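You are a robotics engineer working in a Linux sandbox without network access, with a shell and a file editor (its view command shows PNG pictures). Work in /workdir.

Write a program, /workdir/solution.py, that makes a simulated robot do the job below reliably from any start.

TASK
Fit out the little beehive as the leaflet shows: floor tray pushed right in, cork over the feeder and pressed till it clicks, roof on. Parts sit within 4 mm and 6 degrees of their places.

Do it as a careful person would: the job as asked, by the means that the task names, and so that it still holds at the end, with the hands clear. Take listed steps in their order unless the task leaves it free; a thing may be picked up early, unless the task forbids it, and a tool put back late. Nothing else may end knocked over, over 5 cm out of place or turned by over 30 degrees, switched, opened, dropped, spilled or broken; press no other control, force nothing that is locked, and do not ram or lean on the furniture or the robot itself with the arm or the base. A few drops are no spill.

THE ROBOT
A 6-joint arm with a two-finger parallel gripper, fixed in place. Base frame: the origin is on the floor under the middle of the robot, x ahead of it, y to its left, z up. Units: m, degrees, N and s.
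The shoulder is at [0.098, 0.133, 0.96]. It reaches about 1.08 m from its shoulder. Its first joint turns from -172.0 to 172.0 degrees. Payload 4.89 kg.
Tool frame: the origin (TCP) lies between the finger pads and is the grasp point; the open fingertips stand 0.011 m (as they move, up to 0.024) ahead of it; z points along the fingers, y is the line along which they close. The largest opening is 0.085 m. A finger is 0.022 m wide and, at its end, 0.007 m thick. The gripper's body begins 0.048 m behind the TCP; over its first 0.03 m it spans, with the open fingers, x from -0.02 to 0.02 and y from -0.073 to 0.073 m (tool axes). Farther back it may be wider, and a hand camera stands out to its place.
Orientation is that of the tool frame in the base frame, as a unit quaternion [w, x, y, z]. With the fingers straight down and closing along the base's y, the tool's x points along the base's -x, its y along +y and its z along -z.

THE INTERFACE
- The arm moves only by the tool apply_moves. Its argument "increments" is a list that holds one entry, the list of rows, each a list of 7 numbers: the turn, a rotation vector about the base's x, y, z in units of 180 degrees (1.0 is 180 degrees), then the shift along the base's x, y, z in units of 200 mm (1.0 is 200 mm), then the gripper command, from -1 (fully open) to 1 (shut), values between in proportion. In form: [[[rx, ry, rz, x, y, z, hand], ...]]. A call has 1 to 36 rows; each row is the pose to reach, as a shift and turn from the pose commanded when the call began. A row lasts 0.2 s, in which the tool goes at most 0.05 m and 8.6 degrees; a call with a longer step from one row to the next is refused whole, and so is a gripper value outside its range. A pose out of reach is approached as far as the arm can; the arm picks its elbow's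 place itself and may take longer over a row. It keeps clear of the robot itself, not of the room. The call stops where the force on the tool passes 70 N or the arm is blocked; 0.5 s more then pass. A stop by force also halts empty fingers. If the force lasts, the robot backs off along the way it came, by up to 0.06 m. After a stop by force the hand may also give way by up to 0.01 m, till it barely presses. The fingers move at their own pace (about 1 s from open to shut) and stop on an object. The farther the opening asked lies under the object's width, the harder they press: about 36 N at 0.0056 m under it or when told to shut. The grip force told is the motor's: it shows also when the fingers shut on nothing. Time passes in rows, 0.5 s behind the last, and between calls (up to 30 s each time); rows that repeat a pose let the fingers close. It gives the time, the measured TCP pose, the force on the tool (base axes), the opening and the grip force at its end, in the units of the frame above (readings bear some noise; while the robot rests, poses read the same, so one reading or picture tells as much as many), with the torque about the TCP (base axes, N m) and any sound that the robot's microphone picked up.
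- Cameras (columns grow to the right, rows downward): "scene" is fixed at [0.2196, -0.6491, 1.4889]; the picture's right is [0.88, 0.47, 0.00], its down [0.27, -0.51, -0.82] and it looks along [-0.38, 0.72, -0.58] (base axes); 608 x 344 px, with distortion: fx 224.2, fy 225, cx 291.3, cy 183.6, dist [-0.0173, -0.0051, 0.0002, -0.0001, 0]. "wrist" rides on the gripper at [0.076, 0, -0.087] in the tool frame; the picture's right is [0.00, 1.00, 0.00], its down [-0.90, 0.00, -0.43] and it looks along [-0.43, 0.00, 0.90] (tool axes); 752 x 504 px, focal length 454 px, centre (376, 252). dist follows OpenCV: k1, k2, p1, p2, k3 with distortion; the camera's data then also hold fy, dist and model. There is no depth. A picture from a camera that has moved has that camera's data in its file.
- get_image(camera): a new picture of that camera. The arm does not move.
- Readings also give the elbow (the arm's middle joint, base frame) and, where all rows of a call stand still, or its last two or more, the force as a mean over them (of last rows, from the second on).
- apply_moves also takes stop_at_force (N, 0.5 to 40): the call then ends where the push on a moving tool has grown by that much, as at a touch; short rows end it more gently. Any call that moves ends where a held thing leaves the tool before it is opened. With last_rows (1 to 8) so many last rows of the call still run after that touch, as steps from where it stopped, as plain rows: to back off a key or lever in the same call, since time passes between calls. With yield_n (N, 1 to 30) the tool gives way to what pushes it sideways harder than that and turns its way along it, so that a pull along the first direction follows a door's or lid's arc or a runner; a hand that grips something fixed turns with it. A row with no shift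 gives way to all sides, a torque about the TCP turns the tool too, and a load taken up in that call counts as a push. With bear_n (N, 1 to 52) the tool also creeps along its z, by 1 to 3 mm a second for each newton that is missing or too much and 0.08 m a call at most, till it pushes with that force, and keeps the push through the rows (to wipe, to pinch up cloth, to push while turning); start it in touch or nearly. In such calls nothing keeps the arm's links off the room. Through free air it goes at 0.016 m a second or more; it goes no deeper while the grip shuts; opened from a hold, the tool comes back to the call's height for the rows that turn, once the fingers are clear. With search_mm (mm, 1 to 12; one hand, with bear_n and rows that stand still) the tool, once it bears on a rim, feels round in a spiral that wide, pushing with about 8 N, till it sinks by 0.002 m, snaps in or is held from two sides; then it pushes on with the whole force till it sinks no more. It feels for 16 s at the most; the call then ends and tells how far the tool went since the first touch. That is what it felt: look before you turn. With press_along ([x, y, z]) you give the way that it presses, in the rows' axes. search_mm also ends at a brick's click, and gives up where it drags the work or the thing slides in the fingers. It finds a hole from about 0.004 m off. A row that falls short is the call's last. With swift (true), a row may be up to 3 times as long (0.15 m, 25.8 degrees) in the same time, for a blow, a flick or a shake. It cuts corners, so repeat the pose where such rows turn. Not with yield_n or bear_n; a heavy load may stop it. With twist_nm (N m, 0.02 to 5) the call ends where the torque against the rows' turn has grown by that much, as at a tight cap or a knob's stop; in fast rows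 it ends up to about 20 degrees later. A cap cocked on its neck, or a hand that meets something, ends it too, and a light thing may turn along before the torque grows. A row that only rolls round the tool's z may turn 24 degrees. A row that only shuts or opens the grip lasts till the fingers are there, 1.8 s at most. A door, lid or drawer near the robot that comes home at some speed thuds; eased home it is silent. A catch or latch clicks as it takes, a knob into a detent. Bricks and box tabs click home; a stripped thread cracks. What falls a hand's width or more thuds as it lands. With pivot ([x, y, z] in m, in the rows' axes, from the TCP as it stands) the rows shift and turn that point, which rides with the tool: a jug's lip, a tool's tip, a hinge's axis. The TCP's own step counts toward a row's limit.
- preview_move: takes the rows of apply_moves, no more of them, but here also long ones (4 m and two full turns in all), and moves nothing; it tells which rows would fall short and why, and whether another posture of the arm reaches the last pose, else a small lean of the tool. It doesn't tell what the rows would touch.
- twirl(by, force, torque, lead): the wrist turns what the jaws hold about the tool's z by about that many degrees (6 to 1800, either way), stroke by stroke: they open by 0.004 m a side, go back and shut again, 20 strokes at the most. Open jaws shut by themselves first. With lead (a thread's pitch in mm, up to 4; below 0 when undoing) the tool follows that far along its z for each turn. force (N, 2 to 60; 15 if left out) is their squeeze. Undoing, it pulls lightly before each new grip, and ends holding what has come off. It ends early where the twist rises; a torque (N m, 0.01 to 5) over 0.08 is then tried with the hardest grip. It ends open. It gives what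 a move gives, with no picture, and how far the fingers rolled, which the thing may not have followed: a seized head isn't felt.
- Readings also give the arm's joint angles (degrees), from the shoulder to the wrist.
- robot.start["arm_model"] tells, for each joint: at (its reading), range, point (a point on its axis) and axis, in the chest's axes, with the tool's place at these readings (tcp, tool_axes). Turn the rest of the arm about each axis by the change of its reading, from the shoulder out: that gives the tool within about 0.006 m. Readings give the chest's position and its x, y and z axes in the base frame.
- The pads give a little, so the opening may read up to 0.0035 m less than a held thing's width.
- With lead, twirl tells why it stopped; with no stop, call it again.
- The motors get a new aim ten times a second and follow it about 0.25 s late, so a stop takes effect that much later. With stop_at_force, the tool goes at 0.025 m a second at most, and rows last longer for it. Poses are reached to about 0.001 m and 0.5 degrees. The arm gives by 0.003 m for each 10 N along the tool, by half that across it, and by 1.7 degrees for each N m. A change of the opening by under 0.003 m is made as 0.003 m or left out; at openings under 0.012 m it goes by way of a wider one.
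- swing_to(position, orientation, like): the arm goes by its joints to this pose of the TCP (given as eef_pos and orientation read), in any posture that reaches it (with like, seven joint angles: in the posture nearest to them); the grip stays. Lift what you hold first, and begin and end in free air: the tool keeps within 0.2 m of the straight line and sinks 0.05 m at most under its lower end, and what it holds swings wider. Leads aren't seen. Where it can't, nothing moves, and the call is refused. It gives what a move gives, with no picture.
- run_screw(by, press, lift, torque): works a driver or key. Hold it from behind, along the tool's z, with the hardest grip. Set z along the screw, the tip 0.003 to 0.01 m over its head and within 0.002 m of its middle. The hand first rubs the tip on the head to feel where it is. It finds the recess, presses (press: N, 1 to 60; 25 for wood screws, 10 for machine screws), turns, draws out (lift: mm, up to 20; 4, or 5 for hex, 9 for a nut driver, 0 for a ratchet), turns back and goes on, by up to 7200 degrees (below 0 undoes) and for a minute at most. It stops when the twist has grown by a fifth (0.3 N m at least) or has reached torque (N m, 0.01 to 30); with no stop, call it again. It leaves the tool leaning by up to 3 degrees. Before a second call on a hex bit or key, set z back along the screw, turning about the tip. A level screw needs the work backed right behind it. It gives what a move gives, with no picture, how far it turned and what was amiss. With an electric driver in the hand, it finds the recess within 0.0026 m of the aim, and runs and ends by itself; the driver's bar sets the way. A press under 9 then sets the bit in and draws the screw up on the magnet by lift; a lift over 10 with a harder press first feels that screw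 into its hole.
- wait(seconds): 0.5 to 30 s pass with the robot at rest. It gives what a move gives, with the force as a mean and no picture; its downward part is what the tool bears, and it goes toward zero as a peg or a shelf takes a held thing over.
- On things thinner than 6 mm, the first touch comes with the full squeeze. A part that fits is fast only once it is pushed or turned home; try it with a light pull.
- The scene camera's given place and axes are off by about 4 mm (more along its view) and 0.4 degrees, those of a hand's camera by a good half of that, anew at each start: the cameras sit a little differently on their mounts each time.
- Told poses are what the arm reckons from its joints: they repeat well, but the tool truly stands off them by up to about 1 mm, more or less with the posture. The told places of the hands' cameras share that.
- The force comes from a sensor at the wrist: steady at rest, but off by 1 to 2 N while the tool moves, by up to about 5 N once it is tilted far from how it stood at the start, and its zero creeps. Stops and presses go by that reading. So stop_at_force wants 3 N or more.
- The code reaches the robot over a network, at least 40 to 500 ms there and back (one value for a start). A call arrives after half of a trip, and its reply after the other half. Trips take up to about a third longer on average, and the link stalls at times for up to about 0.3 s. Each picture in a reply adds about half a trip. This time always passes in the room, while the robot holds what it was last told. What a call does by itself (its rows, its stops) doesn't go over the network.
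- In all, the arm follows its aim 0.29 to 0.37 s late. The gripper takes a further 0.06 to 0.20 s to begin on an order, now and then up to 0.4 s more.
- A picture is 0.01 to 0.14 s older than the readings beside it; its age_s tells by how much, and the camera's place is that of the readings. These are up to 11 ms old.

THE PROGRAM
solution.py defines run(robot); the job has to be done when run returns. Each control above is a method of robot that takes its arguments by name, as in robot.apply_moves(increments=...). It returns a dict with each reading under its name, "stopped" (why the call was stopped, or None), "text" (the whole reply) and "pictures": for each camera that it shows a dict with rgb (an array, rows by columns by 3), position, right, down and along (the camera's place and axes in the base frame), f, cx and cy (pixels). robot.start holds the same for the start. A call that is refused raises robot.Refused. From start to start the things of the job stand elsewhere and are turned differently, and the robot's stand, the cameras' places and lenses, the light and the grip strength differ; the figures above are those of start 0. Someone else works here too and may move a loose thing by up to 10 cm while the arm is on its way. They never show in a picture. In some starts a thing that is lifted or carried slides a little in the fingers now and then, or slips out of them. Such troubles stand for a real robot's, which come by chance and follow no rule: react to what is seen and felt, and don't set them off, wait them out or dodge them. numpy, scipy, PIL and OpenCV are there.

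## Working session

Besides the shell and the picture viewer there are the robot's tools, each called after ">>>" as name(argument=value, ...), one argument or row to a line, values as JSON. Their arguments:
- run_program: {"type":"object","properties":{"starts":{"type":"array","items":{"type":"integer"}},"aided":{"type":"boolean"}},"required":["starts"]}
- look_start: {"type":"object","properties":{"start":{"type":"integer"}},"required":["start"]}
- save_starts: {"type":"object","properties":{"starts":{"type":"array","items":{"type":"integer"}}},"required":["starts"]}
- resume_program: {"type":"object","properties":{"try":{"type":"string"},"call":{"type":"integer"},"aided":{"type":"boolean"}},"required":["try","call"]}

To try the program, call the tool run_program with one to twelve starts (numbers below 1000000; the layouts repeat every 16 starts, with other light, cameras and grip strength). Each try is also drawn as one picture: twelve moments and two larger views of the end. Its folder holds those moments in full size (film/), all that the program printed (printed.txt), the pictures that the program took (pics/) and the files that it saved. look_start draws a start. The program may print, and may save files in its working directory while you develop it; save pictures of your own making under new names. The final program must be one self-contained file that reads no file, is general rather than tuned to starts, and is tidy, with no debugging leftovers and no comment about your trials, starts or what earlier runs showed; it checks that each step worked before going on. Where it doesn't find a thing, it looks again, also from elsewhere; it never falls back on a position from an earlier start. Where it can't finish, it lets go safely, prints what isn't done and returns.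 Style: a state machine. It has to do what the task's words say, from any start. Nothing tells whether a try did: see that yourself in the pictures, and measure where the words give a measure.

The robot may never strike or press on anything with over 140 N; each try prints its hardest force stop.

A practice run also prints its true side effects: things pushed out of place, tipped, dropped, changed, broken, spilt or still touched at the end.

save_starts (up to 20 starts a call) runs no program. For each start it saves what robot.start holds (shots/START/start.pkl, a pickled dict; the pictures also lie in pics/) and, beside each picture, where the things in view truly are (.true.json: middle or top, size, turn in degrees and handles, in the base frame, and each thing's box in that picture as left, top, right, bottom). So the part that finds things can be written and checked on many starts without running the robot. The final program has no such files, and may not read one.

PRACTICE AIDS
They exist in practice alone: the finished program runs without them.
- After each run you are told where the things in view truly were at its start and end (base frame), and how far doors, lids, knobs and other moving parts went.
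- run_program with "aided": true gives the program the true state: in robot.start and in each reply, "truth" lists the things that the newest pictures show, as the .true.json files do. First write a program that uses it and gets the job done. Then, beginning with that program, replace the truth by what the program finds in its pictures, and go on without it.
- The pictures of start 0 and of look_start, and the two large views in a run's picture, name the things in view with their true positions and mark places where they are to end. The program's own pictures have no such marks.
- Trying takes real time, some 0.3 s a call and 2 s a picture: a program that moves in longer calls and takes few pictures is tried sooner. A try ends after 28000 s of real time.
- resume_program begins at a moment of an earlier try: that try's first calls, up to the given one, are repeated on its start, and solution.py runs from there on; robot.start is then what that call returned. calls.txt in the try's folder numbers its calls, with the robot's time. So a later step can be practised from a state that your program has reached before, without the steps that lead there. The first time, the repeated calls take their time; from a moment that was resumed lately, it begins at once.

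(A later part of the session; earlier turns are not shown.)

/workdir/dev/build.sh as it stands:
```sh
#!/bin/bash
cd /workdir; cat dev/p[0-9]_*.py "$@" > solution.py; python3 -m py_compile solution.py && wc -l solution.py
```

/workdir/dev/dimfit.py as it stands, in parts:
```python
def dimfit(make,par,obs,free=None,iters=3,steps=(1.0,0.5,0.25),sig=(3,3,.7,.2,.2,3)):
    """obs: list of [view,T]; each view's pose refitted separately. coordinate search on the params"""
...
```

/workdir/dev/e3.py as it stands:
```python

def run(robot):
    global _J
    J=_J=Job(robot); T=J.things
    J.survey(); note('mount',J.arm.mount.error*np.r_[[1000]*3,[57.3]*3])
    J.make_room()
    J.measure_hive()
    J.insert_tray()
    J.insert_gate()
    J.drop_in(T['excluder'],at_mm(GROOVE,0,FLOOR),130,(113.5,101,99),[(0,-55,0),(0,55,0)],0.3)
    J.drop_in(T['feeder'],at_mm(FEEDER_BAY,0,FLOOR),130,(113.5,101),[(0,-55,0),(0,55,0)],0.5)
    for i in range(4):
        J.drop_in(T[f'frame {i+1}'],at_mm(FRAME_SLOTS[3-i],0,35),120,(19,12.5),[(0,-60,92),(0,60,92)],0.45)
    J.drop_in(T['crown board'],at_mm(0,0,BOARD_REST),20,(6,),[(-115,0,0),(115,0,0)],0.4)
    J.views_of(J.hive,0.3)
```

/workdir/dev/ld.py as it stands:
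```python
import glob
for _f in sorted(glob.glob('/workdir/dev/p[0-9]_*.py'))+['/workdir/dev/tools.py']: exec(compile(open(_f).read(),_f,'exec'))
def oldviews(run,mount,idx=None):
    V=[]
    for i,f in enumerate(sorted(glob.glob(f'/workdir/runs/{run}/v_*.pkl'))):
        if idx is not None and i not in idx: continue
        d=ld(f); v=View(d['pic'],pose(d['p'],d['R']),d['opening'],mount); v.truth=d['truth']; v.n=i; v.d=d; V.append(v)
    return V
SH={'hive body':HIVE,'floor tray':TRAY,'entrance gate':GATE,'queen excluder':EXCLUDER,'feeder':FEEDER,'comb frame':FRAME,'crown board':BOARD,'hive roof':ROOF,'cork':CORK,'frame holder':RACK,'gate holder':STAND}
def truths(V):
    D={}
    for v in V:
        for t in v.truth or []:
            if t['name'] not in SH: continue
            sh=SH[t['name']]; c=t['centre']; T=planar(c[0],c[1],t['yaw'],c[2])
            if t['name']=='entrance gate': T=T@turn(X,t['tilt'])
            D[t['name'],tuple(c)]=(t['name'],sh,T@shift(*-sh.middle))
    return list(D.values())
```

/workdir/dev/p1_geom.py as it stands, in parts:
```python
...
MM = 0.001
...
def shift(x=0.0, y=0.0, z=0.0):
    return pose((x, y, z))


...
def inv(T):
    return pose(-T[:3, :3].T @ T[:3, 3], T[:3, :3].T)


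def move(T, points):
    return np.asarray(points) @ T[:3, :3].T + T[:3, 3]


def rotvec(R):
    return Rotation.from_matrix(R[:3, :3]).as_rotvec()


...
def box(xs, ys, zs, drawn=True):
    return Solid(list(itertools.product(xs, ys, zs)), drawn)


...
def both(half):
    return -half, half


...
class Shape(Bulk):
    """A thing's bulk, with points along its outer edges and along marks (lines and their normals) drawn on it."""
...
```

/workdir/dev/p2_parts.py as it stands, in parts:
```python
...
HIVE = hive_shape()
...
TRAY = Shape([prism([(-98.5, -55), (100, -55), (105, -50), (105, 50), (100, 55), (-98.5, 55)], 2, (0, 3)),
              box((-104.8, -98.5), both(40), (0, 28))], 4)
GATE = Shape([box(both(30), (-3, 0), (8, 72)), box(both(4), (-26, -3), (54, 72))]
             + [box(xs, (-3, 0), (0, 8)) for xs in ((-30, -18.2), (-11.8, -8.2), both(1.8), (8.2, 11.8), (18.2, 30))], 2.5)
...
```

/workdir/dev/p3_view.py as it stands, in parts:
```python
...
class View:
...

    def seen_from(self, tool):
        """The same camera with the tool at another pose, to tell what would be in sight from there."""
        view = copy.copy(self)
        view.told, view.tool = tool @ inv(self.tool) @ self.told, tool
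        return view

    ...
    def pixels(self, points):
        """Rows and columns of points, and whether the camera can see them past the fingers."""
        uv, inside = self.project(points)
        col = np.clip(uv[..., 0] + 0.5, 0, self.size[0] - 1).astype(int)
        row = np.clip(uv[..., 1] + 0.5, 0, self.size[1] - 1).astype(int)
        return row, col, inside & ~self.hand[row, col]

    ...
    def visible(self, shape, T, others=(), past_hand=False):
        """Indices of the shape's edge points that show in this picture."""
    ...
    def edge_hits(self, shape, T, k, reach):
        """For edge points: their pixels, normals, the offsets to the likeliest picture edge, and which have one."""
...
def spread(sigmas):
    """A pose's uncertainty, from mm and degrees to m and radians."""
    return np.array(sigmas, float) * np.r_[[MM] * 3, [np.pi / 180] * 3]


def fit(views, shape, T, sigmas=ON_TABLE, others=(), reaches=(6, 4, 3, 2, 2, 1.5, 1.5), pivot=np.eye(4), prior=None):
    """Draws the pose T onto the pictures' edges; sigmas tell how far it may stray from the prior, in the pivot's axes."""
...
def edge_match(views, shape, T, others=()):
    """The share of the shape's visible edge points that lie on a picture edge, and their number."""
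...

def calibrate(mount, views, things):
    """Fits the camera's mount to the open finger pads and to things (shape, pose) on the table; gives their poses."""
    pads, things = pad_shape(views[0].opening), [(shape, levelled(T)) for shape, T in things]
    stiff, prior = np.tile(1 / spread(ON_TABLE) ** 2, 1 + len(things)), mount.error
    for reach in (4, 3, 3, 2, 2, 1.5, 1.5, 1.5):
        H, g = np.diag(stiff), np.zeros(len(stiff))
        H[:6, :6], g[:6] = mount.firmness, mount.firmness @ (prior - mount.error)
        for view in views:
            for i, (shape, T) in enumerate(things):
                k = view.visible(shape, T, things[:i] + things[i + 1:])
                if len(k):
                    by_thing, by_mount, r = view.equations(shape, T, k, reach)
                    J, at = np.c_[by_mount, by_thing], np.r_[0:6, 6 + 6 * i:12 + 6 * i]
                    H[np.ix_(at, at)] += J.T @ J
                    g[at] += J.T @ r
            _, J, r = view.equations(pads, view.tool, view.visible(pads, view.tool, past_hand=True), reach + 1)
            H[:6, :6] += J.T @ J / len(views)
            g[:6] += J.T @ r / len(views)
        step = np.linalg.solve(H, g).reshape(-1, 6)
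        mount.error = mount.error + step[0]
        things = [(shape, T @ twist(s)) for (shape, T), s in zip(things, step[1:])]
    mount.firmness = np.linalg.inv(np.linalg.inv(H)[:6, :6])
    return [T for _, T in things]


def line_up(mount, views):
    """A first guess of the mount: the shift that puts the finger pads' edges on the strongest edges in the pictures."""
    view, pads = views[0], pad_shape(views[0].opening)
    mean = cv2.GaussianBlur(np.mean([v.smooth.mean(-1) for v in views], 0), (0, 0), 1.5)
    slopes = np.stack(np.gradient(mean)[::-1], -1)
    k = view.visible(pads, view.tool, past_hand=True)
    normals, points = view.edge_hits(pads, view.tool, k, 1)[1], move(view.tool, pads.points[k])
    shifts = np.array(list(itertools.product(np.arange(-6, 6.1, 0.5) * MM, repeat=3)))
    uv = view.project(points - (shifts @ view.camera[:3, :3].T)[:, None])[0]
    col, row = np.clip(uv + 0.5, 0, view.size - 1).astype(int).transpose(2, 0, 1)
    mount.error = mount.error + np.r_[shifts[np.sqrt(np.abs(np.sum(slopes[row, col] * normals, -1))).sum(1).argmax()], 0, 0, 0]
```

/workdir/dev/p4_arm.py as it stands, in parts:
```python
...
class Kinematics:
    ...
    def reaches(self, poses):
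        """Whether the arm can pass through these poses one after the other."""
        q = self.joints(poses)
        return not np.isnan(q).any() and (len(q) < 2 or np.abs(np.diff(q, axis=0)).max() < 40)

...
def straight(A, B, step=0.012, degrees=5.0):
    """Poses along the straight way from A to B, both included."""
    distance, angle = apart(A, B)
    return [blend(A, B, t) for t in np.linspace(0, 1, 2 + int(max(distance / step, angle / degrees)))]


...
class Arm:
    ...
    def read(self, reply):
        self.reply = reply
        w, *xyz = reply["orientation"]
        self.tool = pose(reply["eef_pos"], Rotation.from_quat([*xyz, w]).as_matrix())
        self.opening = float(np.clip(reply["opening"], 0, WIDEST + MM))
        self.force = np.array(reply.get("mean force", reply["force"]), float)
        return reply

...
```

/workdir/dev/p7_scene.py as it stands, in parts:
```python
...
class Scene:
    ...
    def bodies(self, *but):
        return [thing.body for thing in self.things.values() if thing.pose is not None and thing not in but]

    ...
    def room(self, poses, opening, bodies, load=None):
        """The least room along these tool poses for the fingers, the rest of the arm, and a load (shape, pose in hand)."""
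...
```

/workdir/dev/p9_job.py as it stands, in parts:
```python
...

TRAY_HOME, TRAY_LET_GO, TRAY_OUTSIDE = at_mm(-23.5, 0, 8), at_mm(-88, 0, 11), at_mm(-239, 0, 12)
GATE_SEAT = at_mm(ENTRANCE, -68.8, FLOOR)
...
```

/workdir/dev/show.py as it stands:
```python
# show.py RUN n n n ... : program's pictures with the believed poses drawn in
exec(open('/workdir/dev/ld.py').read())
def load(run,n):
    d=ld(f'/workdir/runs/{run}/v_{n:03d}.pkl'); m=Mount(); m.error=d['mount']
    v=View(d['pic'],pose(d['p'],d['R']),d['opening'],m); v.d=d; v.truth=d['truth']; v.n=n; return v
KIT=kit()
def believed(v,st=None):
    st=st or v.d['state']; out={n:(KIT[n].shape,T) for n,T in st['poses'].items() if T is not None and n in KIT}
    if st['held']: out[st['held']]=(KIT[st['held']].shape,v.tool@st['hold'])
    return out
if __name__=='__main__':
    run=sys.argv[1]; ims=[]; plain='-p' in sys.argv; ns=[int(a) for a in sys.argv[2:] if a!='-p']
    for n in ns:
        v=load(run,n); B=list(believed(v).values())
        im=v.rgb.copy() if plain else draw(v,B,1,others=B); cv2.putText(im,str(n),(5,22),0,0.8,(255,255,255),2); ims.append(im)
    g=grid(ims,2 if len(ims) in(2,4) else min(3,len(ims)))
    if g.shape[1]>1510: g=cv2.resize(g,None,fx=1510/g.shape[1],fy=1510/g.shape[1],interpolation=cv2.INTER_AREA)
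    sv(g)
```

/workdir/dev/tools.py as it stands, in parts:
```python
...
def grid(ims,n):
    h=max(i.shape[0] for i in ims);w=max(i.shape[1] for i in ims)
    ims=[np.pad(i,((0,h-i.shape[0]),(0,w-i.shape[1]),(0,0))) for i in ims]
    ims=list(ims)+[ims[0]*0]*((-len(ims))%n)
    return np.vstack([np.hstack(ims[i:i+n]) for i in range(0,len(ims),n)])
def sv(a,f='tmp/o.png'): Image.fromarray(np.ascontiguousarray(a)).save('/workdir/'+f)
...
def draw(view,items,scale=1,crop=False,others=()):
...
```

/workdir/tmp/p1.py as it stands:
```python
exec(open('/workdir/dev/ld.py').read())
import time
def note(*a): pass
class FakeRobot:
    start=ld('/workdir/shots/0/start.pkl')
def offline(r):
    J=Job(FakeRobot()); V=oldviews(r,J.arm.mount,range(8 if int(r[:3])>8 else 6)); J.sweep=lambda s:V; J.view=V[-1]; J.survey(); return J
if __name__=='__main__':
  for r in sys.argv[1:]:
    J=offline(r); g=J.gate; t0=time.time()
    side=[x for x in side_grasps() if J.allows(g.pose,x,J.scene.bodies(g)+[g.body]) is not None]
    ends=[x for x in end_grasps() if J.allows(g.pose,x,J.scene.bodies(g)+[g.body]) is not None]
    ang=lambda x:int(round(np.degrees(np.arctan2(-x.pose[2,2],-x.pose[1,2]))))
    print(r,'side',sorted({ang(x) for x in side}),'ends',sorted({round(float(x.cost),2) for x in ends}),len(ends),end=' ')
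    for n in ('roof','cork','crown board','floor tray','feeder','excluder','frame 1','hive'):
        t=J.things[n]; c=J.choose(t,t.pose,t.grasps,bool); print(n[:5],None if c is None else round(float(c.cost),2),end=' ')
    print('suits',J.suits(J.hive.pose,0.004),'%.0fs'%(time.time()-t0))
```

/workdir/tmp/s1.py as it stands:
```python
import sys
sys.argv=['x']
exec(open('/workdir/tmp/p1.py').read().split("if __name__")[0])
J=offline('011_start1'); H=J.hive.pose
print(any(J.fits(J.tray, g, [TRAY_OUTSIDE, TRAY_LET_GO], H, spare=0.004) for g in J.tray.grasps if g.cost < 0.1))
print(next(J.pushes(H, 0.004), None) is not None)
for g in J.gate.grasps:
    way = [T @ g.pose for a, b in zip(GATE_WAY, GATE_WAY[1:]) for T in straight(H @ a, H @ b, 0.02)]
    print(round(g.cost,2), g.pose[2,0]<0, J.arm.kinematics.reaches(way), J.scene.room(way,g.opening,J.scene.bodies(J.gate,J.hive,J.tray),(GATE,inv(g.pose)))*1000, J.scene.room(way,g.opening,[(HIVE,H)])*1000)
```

View /workdir/tmp/o.png

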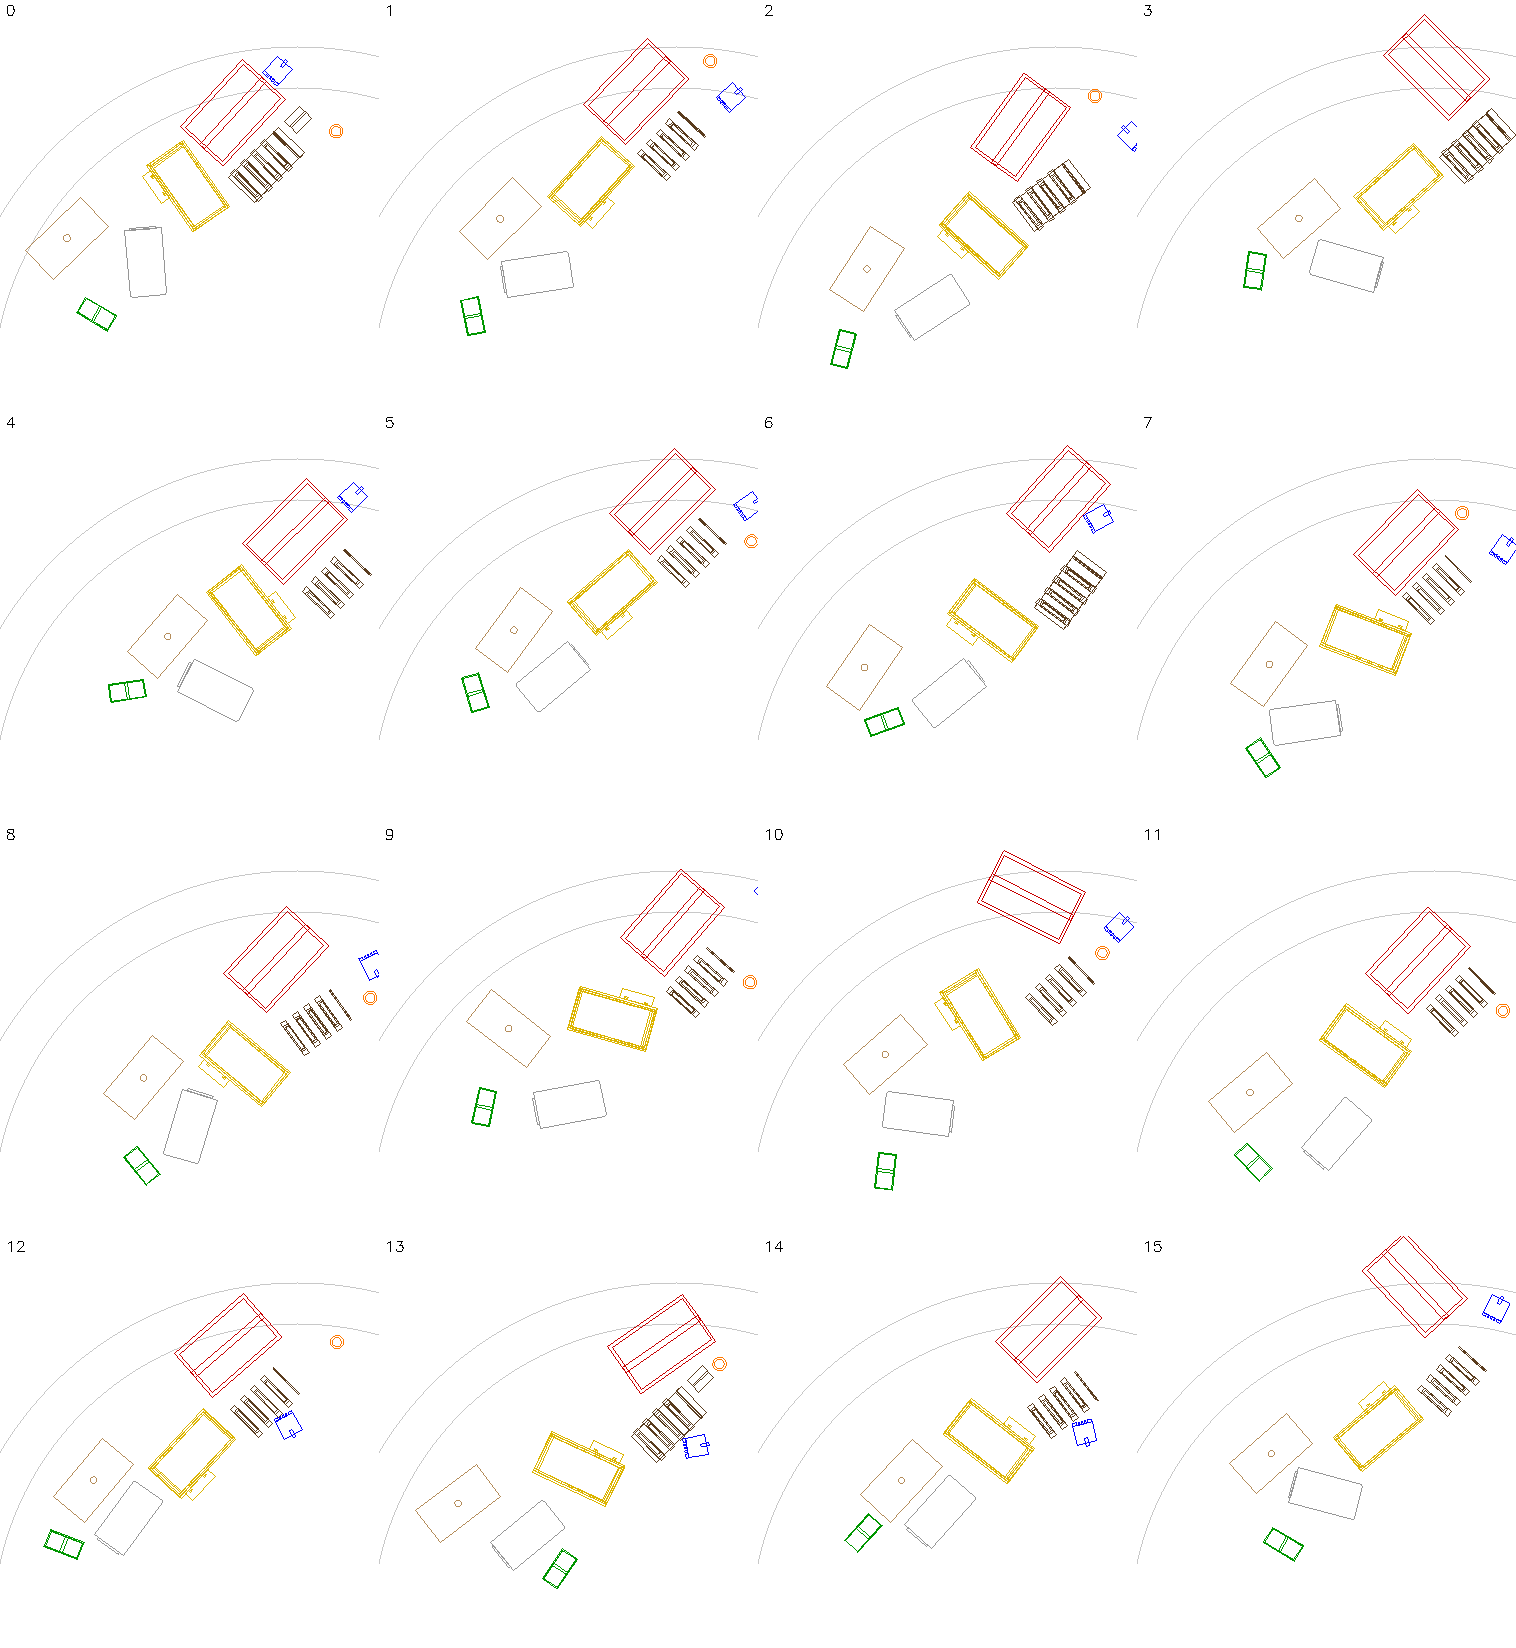

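```bash
cd /workdir; cat >> tmp/s1.py <<'E'
print()
for g in J.tray.grasps:
    st=[TRAY_OUTSIDE, TRAY_LET_GO]
    way = [T @ g.pose for a, b in zip(st, st[1:]) for T in straight(H @ a, H @ b, 0.02)]
    print(round(g.cost,2), J.arm.kinematics.reaches(way), J.scene.room(way,g.opening,J.scene.bodies(J.hive,J.tray),(TRAY,inv(g.pose)))*1000, J.scene.room(way,g.opening,[(HIVE,H)])*1000)
E
python3 tmp/s1.py | tail -11
```

```text
0.52 False [-1000. -1000. -1000.] [-1000. -1000. -1000.]
0.52 True [17.8614 40.9211  5.4726] [  17.8614    2.22   1000.    ]
0.26 False [-1000. -1000. -1000.] [-1000. -1000. -1000.]
0.26 True [17.411  45.3549  5.4726] [  17.411    2.22  1000.   ]
0.0 False [-1000. -1000. -1000.] [-1000. -1000. -1000.]
0.0 True [16.6254 46.8622  5.4726] [  16.6254    2.22   1000.    ]
0.26 True [17.3962 51.2953  5.4726] [  17.3962    2.22   1000.    ]
0.26 True [17.3962 51.2953  5.4726] [  17.3962    2.22   1000.    ]
0.52 True [17.8462 46.8467  5.4726] [  17.8462    2.22   1000.    ]
0.52 True [17.8462 46.8467  5.4726] [  17.8462    2.22   1000.    ]
```

```bash
cd /workdir; sed -i 's/at_mm(-88, 0, 11)/at_mm(-93, 0, 11)/' dev/p9_job.py; python3 tmp/s1.py | head -2; dev/build.sh dev/dbg.py dev/e3.py
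```

```text
True
True
1506 solution.py
```

>>> run_program(
  starts=[1],
  aided=true,
)

```text
start 1: the program crashed; ended at 315 s after 135 calls; force stops 0; side effects: nuc gate is still touched; picture: runs/012_start1/film.png
truly, at the start (base frame, m): hive body middle [0.69, 0.246, 0.813], turned -42.0 degrees; floor tray middle [0.418, 0.422, 0.754], turned -82.0 degrees; entrance gate middle [0.957, -0.17, 0.745], turned 42.0 degrees; queen excluder middle [0.874, -0.048, 0.803], turned -43.0 degrees; feeder middle [0.292, 0.615, 0.792], turned 101.0 degrees; comb frame middle [0.75, 0.067, 0.798], turned -43.0 degrees; comb frame middle [0.78, 0.039, 0.798], turned -43.0 degrees; comb frame middle [0.811, 0.01, 0.798], turned -43.0 degrees; comb frame middle [0.842, -0.018, 0.798], turned -43.0 degrees; crown board middle [0.587, 0.533, 0.751], turned -45.0 degrees; hive roof middle [0.972, 0.12, 0.778], turned -44.0 degrees; cork middle [1.065, -0.104, 0.75], turned 36.0 degrees
truly, at the end (base frame, m): hive body middle [0.69, 0.247, 0.813], turned -43.0 degrees; entrance gate middle [0.595, 0.222, 0.839], turned -43.0 degrees; queen excluder middle [0.874, -0.048, 0.803], turned -43.0 degrees; feeder middle [0.292, 0.615, 0.792], turned 101.0 degrees; comb frame middle [0.75, 0.067, 0.798], turned -43.0 degrees; comb frame middle [0.78, 0.039, 0.798], turned -43.0 degrees; comb frame middle [0.811, 0.01, 0.798], turned -43.0 degrees; comb frame middle [0.842, -0.018, 0.798], turned -43.0 degrees; crown board middle [0.587, 0.533, 0.751], turned -45.0 degrees; hive roof middle [0.972, 0.12, 0.778], turned -44.0 degrees; cork middle [1.065, -0.104, 0.75], turned 36.0 degrees; frame holder middle [0.812, 0.01, 0.754], turned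 -43.0 degrees
Traceback (most recent call last):
  File "solution.py", line 1500, in run
    J.insert_gate()
    ~~~~~~~~~~~~~^^
  File "solution.py", line 1414, in insert_gate
    self.lower(gate, GATE_SEAT, GATE_WAY[0], (40,), [(-30, 0, 0), (30, 0, 0)], 0.35)
    ~~~~~~~~~~^^^^^^^^^^^^^^^^^^^^^^^^^^^^^^^^^^^^^^^^^^^^^^^^^^^^^^^^^^^^^^^^^^^^^^
  File "solution.py", line 1437, in lower
    raise Trouble(f"the {thing.name} doesn't go in")
<run_path>.Trouble: the gate doesn't go in
```

```bash
cd /workdir; cat runs/012_start1/log.txt | cut -c1-220
```

```text
#17 v7 t28 mount [ 0.473 -1.596 -3.613  0.01  -0.048 -0.018]
#23 v10 t70 refit hive [-0.3 -0.2 0.2|-0.0 0.0 0.1] 0.7334 1693
#23 v10 t70 mount [ 0.448 -1.583 -3.637  0.044 -0.008 -0.038] [700.0 257.3 740.0|0.1 0.0 -42.4]
#23 v10 t70 grasp floor tray [-101.6 0.0 30.0|127.3 -127.3 0.0] 0
#26 v11 t78 refit floor tray [0.4 -0.0 -0.3|-0.0 0.0 -0.1] 0.7547 172
#28 v11 t82 settle 1 [0.008 0.142 0.509]
#30 v11 t86 grip floor tray 0.0069 25.9 [-0.58 -0.66  0.48]
#33 v12 t91 hold floor tray 0.597 94 [0.2 -0.6 -0.1|-0.1 -0.7 0.0]
#34 v12 t92 settle 0 [0.126 0.078 0.465]
#36 v12 t102 tray in False [-92.8 -0.1 10.7|0.0 0.1 0.0] [-0.9 -0.2 -0.7]
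#41 v13 t112 refit hive [0.3 -0.4 -0.2|-0.1 -0.0 -0.1] 0.8432 93
#43 v13 t123    reply stopped in row 34: the force on the tool changed by as much as was ask [-0.9 -0.6 -0.5] [ 0.03 -0.1   0.2 ] 
#43 v13 t123 push True [-23.8 0.6 11.6|0.0 -0.1 0.3] [-0.9 -0.6 -0.5]
#46 v14 t128 refit hive [0.2 0.3 0.1|0.0 0.0 -0.0] 0.9013 94
#46 v14 t128 refit floor tray [0.3 0.6 0.7|-0.0 -1.3 0.0] 0.8286 86
#46 v14 t128 grasp gate [0.0 8.5 57.3|66.3 -66.3 71.1] 0
#49 v15 t140 refit gate [0.1 -1.1 -0.1|-0.2 -0.3 -0.7] 0.7333 169
#51 v15 t144 settle 1 [0.25  0.334 0.247]
#53 v15 t149 grip gate 0.06 25.6 [-0.7  -1.16  0.03]
#55 v16 t151 hold gate 0.5851 104 [-0.5 -0.3 0.5|0.9 -1.8 0.3]
#58 v16 t165    reply stopped in row 10: the force on the tool changed by as much as was ask [-0.3 -0.6  1.3] [ 0.17 -0.01  0.01] 
#62 v17 t172 refit gate [0.7 -1.3 -1.4|-0.4 -0.4 0.3] 0.8254 216
#62 v17 t172 grasp gate [0.0 7.3 62.7|89.3 -89.3 53.7] 0
#65 v18 t178 refit gate [-0.4 -0.1 -0.6|0.1 0.3 -0.4] 0.8337 174
#66 v18 t181 settle 0 [0.096 0.224 0.319]
#68 v18 t186 grip gate 0.06 25.4 [-0.23 -0.37  1.25]
#70 v19 t188 hold gate 0.7293 139 [-0.5 0.1 -0.0|1.8 -1.1 0.1]
#72 v19 t196    reply stopped in row 10: the force on the tool changed by as much as was ask [ 1.  -1.1  1.9] [ 0.08 -0.03 -0.12] 
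#76 v20 t206 refit gate [0.3 2.1 -2.5|-0.6 1.1 -0.6] 0.4509 242
#76 v20 t206 grasp gate [0.0 -28.9 78.8|-106.7 106.7 34.7] 0.07168
#79 v21 t213 refit gate [-1.2 -0.3 -0.4|2.4 0.1 0.7] 0.5136 193
#80 v21 t216 settle 0 [0.069 0.191 0.037]
#82 v21 t220 grip gate 0.0099 26.2 [ 0.   -0.84  0.49]
#85 v22 t229 hold gate 0.5433 120 [-1.9 -0.3 -0.1|-0.1 1.9 0.2]
#85 v22 t229 refit hive [-0.3 0.2 0.5|-0.0 -0.0 0.4] 0.7087 327
#98 v22 t251 settle 11 [0.28  0.89  0.347]
#99 v22 t254    reply stopped in row 11: the force on the tool changed by as much as was ask [-1.8 -2.2  0. ] [-0.13  0.15 -0.01] 
#99 v22 t254 lowered gate [-0.9 -1.0 25.8|-0.3 0.3 0.0] [-1.8 -2.2  0. ]
#101 v23 t256 hold gate 0.4643 118 [-2.9 -0.1 -2.9|0.4 5.9 -0.1]
#101 v23 t256 refit hive [-0.2 0.8 -0.1|0.0 0.0 -0.1] 0.6927 350
#112 v23 t274 settle 10 [0.524 0.173 0.469]
#113 v23 t277    reply stopped in row 11: the force on the tool changed by as much as was ask [-2.1 -2.3  0.8] [-0.16  0.13 -0.06] 
#113 v23 t277 lowered gate [0.2 -0.8 28.3|-0.3 0.2 -0.3] [-2.1 -2.3  0.8]
#115 v24 t279 hold gate 0.4536 117 [-1.7 -0.2 -0.5|0.1 6.5 0.2]
#115 v24 t279 refit hive [-0.2 0.9 0.0|0.0 -0.0 -0.2] 0.6816 322
#118 v24 t284 settle 2 [0.209 0.252 0.017]
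#119 v24 t287    reply stopped in row 8: the force on the tool changed by as much as was aske [-1.6 -1.5 -0.3] [-0.09  0.02 -0.04] 
#119 v24 t287 lowered gate [0.2 -0.1 37.4|-0.3 -0.1 -0.2] [-1.6 -1.5 -0.3]
#121 v25 t288 hold gate 0.4251 119 [-0.4 0.2 0.9|-0.2 6.7 -0.1]
#121 v25 t288 refit hive [-0.3 -0.0 -0.2|-0.0 0.0 0.1] 0.6389 237
#129 v25 t302 settle 7 [0.046 0.383 0.22 ]
#130 v25 t304    reply stopped in row 11: the force on the tool changed by as much as was ask [ 0.1 -0.8  1.2] [-0.09  0.14  0.06] 
#130 v25 t304 lowered gate [-0.1 -0.4 28.2|-0.0 0.1 -0.3] [ 0.1 -0.8  1.2]
#132 v26 t306 hold gate 0.4065 125 [1.0 0.1 0.1|-0.1 6.6 -0.1]
#132 v26 t306 refit hive [0.1 0.3 0.4|-0.0 -0.0 -0.4] 0.7017 194
#134 v26 t310 settle 1 [0.131 0.1   0.026]
#135 v26 t313    reply stopped in row 8: the force on the tool changed by as much as was aske [-0.1 -0.4  1. ] [-0.12  0.1   0.01] 
#135 v26 t313 lowered gate [-0.5 0.7 38.7|0.4 0.1 0.0] [-0.1 -0.4  1. ]
```

View /workdir/runs/012_start1/film.png

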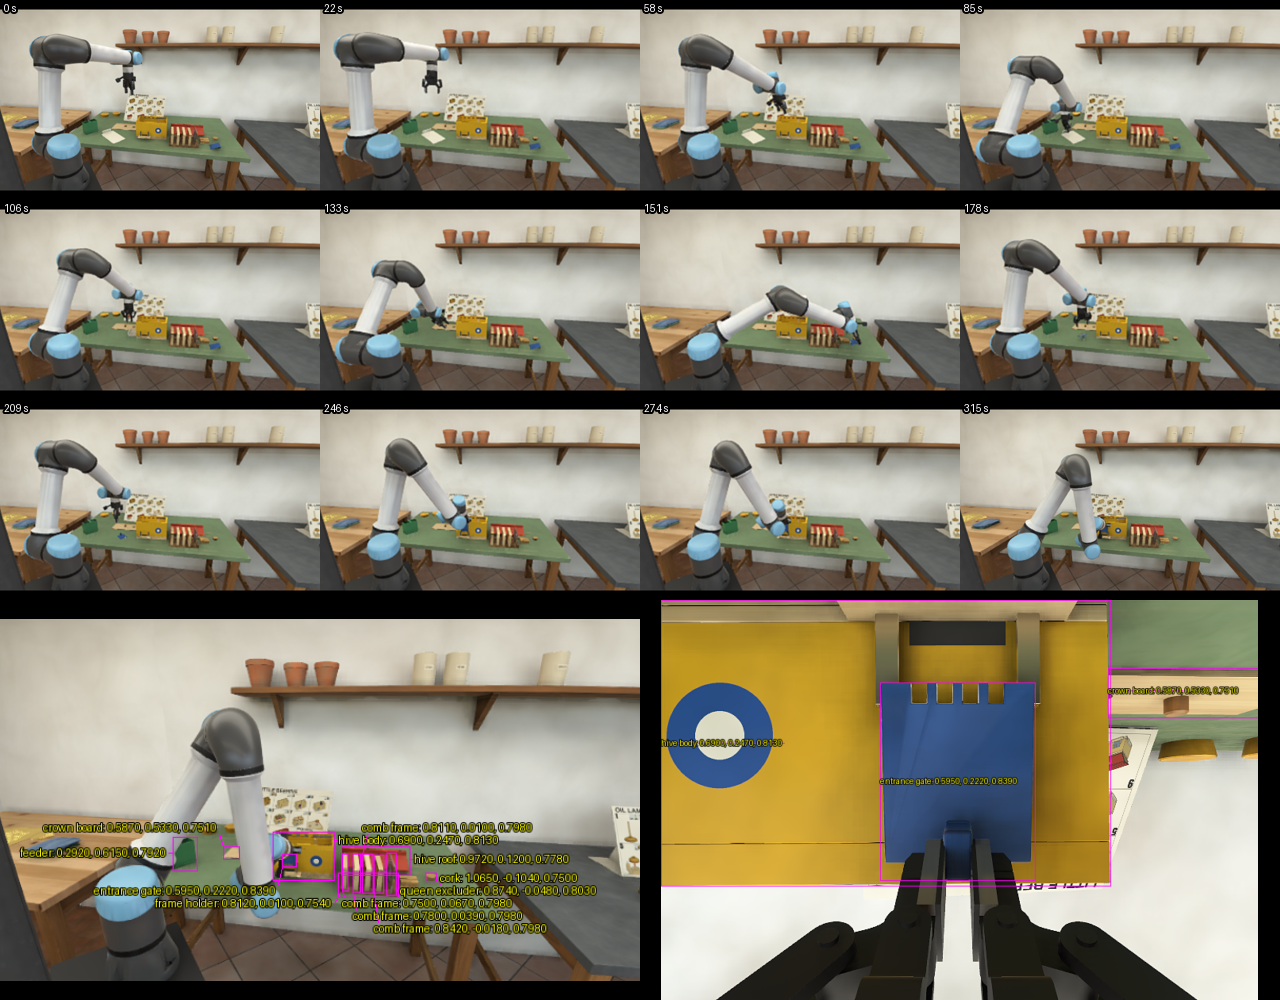

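```bash
cd /workdir; python3 dev/show.py 012_start1 21 22 23 26
```

```text
(no output)
```

View /workdir/tmp/o.png

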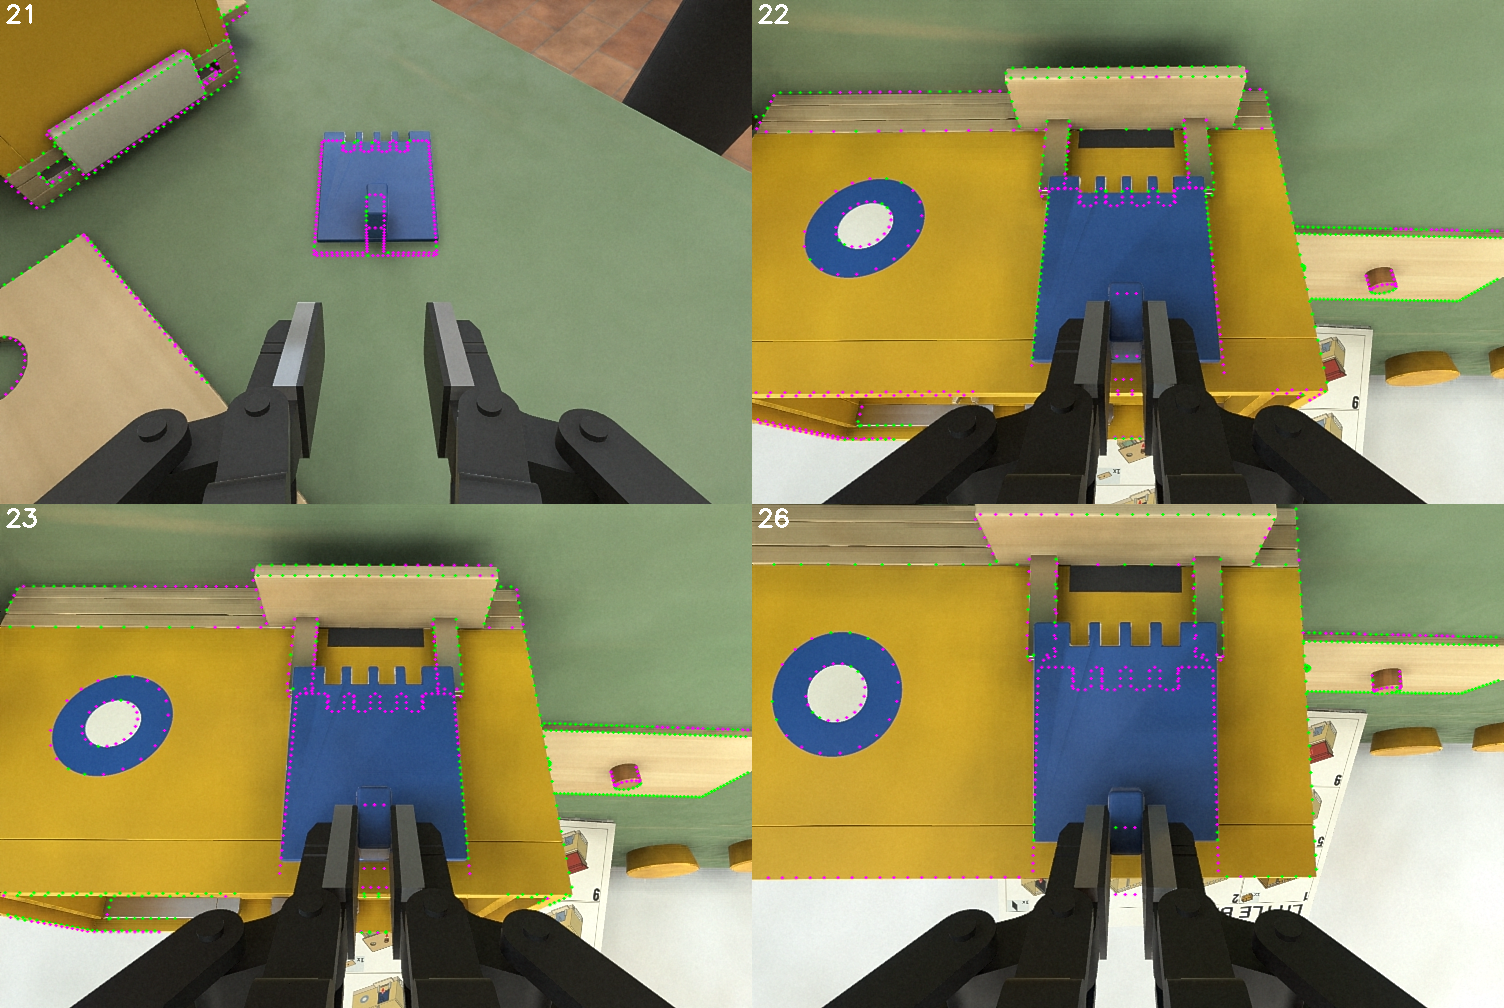

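```bash
cd /workdir; cat dev/tools.py dev/dimfit.py; python3 - <<'E'
import sys; sys.argv=['x']
exec(open('/workdir/dev/show.py').read().split("if __name__")[0])
ims=[]
for n,(x0,y0,w) in ((21,(290,100,170)),(22,(260,150,240)),(26,(260,100,260)),(17,(280,160,200)),(18,(260,60,240)),(19,(220,120,320))):
    v=load('012_start1',n); ims.append(cv2.resize(v.rgb[y0:y0+w,x0:x0+w],(500,500),interpolation=cv2.INTER_CUBIC))
sv(grid(ims,3))
E
```

```text
# development helpers (not part of the solution)
import pickle,glob,json,sys,os
from PIL import Image
def ld(f): return pickle.load(open(f,'rb'))
def grid(ims,n):
    h=max(i.shape[0] for i in ims);w=max(i.shape[1] for i in ims)
    ims=[np.pad(i,((0,h-i.shape[0]),(0,w-i.shape[1]),(0,0))) for i in ims]
    ims=list(ims)+[ims[0]*0]*((-len(ims))%n)
    return np.vstack([np.hstack(ims[i:i+n]) for i in range(0,len(ims),n)])
def sv(a,f='tmp/o.png'): Image.fromarray(np.ascontiguousarray(a)).save('/workdir/'+f)
np.set_printoptions(precision=4,suppress=True,linewidth=160)
def rect(view,T,xr,yr,res=0.25,tick=5):
    """picture rectified on the xy plane of T (mm ranges), with ticks"""
    xs=np.arange(xr[0],xr[1],res);ys=np.arange(yr[1],yr[0],-res)
    P=np.stack(np.broadcast_arrays(xs[None,:],ys[:,None],0.),-1)*MM
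    uv=view.project(move(T,P.reshape(-1,3)))[0].reshape(len(ys),len(xs),2).astype(np.float32)
    im=cv2.remap(view.rgb,uv[...,0],uv[...,1],cv2.INTER_CUBIC)
    for x in range(int(np.ceil(xr[0]/tick))*tick,int(xr[1]),tick):
        c=int(round((x-xr[0])/res)); big=x%(2*tick)==0
        for y in range(int(np.ceil(yr[0]/tick))*tick,int(yr[1]),tick):
            r=int(round((yr[1]-y)/res))
            if r<im.shape[0] and c<im.shape[1]: im[r,c]=(255,0,255)
        cv2.line(im,(c,0),(c,8 if big else 4),(255,0,255),1)
        if big: cv2.putText(im,str(x),(c-10,20),0,0.35,(255,0,255),1)
    for y in range(int(np.ceil(yr[0]/tick))*tick,int(yr[1]),tick):
        r=int(round((yr[1]-y)/res)); big=y%(2*tick)==0
        cv2.line(im,(0,r),(8 if big else 4,r),(255,0,255),1)
        if big: cv2.putText(im,str(y),(10,r+4),0,0.35,(255,0,255),1)
    return im
def draw(view,items,scale=1,crop=False,others=()):
    im=cv2.resize(view.rgb,None,fx=scale,fy=scale,interpolation=cv2.INTER_CUBIC); U=[]
    for sh,T in items:
        k=view.visible(sh,T,others)
        if not len(k): continue
        uv,n,off,ok=view.edge_hits(sh,T,k,2.5); U.append(uv)
        for p,o,g in zip(uv,off,ok):
            q=(p+0.5)*scale-0.5
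            cv2.circle(im,(int(q[0]*16),int(q[1]*16)),16,(0,255,0) if g and abs(o)<0.8 else (255,0,255),-1,cv2.LINE_AA,4)
    if crop and U:
        U=np.vstack(U)*scale; a=np.maximum(U.min(0)-15,0).astype(int); b=(U.max(0)+15).astype(int); im=im[a[1]:b[1],a[0]:b[0]]
    return im
def dimfit(make,par,obs,free=None,iters=3,steps=(1.0,0.5,0.25),sig=(3,3,.7,.2,.2,3)):
    """obs: list of [view,T]; each view's pose refitted separately. coordinate search on the params"""
    par=dict(par); free=free or list(par); T0=[o[1] for o in obs]
    def score(p):
        sh=make(**p); g=n=0
        for v,T in obs:
            k=v.visible(sh,T)
            if len(k):
                _,_,o,f=v.edge_hits(sh,T,k,3.0); g+=np.sum(f*np.exp(-(o/1.5)**2)); n+=len(k)
        return g/max(n,1)
    for st in steps:
        for it in range(iters):
            sh=make(**par)
            for o,t0 in zip(obs,T0): o[1]=fit([o[0]],sh,o[1],sig,prior=t0)
            cur=score(par); ch=False
            for k in free:
                for d in (st,-st,2*st,-2*st):
                    p=dict(par); p[k]+=d
                    try: s=score(p)
                    except Exception: continue
                    if s>cur+1e-4: par,cur,ch=p,s,True; break
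            if not ch: break
    print(round(cur,3),par); return par,make(**par)
def coarse(v,sh,T,r=0.003,a=1.0,sig=(3,3,.7,.2,.2,3)):
    return max((fit([v],sh,T@shift(dx,dy,0)@turn(Z,da),sig) for da in(-a,0,a) for dx in(-r,0,r) for dy in (-r,0,r)),key=lambda t:edge_match([v],sh,t)[0])
```

View /workdir/tmp/o.png

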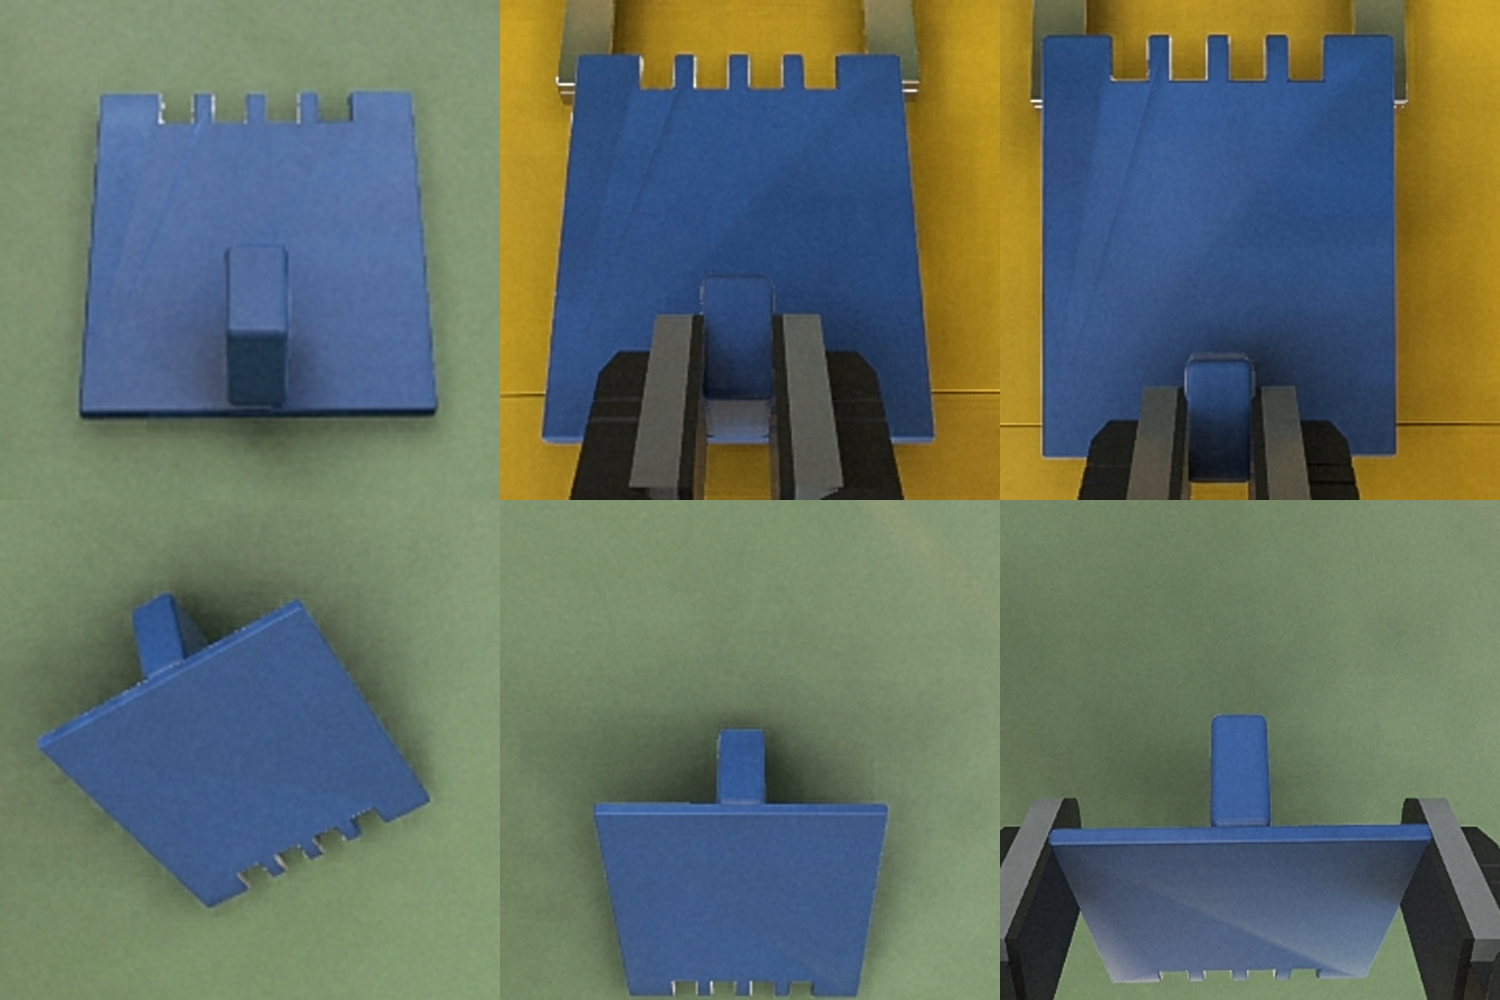

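```bash
cd /workdir; python3 - <<'E'
s=open('dev/p3_view.py').read()
s=s.replace('''def calibrate(mount''','''def search(views, shape, T, sigmas, others=(), pivot=np.eye(4), keep=5):
    """Fits from the pose T and from the likeliest poses round it; gives the best fit's pose, match and edge count."""
    draws = np.random.default_rng(0).normal(size=(2500, 6)) * np.linspace(0.15, 1, 2500)[:, None] ** 0.5
    steps = np.tile(np.eye(4), (len(draws), 1, 1))
    steps[:, :3, 3], turns = np.split(draws * spread(sigmas), 2, axis=1)
    steps[:, :3, :3] = Rotation.from_rotvec(turns).as_matrix()
    poses, scores = T @ pivot @ steps @ inv(pivot), np.zeros(len(draws))
    for view in views:
        k = view.visible(shape, T, others)
        if len(k):
            k = k[::1 + len(k) // 200]
            normals = view.edge_hits(shape, T, k, 1)[1]
            row, col, seen = view.pixels(shape.points[k] @ poses[:, :3, :3].transpose(0, 2, 1) + poses[:, None, :3, 3])
            across = np.linalg.norm(np.sum(view.slopes[row, col] * normals[:, None], -1), axis=-1)
            scores += np.sum(np.sqrt(np.minimum(across, 12)) * seen, 1)
    starts, corners = [T], shape.cage[::1 + len(shape.cage) // 12]
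    for start in poses[np.argsort(-scores)[:60]]:
        if len(starts) <= keep and all(np.abs(move(start, corners) - move(s, corners)).max() > 2.5 * MM for s in starts):
            starts.append(start)
    fits = [fit(views, shape, start, sigmas, others, (8, 5, 4, 3, 2, 2, 1.5, 1.5), pivot, T) for start in starts]
    found = [(F, *edge_match(views, shape, F, others)) for F in fits]
    return max(found, key=lambda f: f[1] * f[2] ** 0.3 * (1.03 if f is found[0] else 1))


def calibrate(mount''')
s=s.replace('''    def seen_from(self''','''    @functools.cached_property
    def slopes(self):
        """The blurred picture's gradients: rows, columns, colours, (right, down)."""
        return np.stack(np.gradient(cv2.GaussianBlur(self.smooth, (0, 0), 2.0), axis=(1, 0)), -1)

    def seen_from(self''')
s=s.replace('''    mean = cv2.GaussianBlur(np.mean([v.smooth.mean(-1) for v in views], 0), (0, 0), 1.5)
''','''    mean = cv2.GaussianBlur(np.mean([v.smooth.mean(-1) for v in views], 0), (0, 0), 1.5)
''')
open('dev/p3_view.py','w').write(s)
E
cat > tmp/g1.py <<'E'
import sys,time; sys.argv=['x']
exec(open('/workdir/dev/show.py').read().split("if __name__")[0])
exec(open('/workdir/dev/dimfit.py').read())
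obs=[]
for n in range(15,27):
    v=load('012_start1',n); B=believed(v); T=B['gate'][1]; st=v.d['state']; t0=time.time()
    if st['held']:
        F,m,c=search([v],GATE,T,(6,0.6,6,1,9,1),(),inv(st['hold'])@shift(z=0.015))
        d=shift(z=-0.015)@inv(v.tool)@F@inv(st['hold'])@shift(z=0.015)
    else:
        F,m,c=search([v],GATE,T,(8,8,8,3,3,3)); d=inv(T)@F
    print(n,st['held'],round(m,2),c,d[:3,3]*1000,np.degrees(rotvec(d)),'%.2fs'%(time.time()-t0)); obs.append([v,F])
def make(w=30,t=3,h=72,lw=4.5,ly=26,l0=54,l1=72,th=8,a=18.2,b=11.8,c=8.2,d=1.8):
    return Shape([box(both(w), (-t, 0), (th, h)), box(both(lw), (-ly, -t), (l0, l1))]
             + [box(xs, (-t, 0), (0, th)) for xs in ((-w, -a), (-b, -c), both(d), (c, b), (a, w))], 2.5)
import inspect
par={k:p.default for k,p in inspect.signature(make).parameters.items()}
par,sh=dimfit(make,par,obs[:9]+obs[11:],free=[k for k in par if k!='w'],iters=2,steps=(0.5,0.25),sig=(2,2,2,2,2,2))
sv(grid([cv2.resize(draw(v,[(sh,T)],3,True),(500,500)) for v,T in [obs[i] for i in (0,3,4,6,7,11)]],3))
E
python3 tmp/g1.py
```

```text
15 None 0.75 176 [ 0.0938 -1.6661 -0.5104] [-1.0741 -0.303  -0.5983] 0.19s
16 gate 0.77 102 [-1.1498 -0.3669 -0.4802] [0.8185 0.1722 0.1062] 0.12s
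17 None 0.84 216 [ 0.7724 -1.4225 -1.5126] [-0.4915 -0.4955  0.2458] 0.14s
18 None 0.83 174 [-0.3857 -0.0736 -0.6536] [ 0.0591  0.3329 -0.3896] 0.19s
19 gate 0.73 139 [-0.4659  0.092  -0.0701] [ 1.8795 -1.0906  0.1761] 0.13s
20 None 0.86 242 [ 0.1565  1.621  -8.9377] [-0.2824  0.7503 -0.4363] 0.14s
21 None 0.83 193 [-1.114  -0.8649 -6.2143] [1.24   0.0232 0.655 ] 0.21s
22 gate 0.87 131 [ 1.4958 -0.2582  4.6715] [0.0331 2.2362 0.304 ] 0.13s
23 gate 0.87 130 [ 3.9958 -0.1591  4.3375] [ 0.4348  5.9086 -0.0248] 0.14s
24 gate 0.89 122 [ 6.9594 -0.2143  6.7474] [0.1254 6.5093 0.193 ] 0.13s
25 gate 0.89 129 [9.2175 0.208  7.2979] [-0.1531  6.6672 -0.0345] 0.14s
26 gate 0.9 130 [9.6943 0.1248 4.6329] [ 0.1432  6.6432 -0.0198] 0.16s
0.921 {'w': 30, 't': 3, 'h': 72, 'lw': 4.75, 'ly': 24.75, 'l0': 54.75, 'l1': 72, 'th': 7.75, 'a': 18.2, 'b': 12.05, 'c': 8.45, 'd': 1.8}
```

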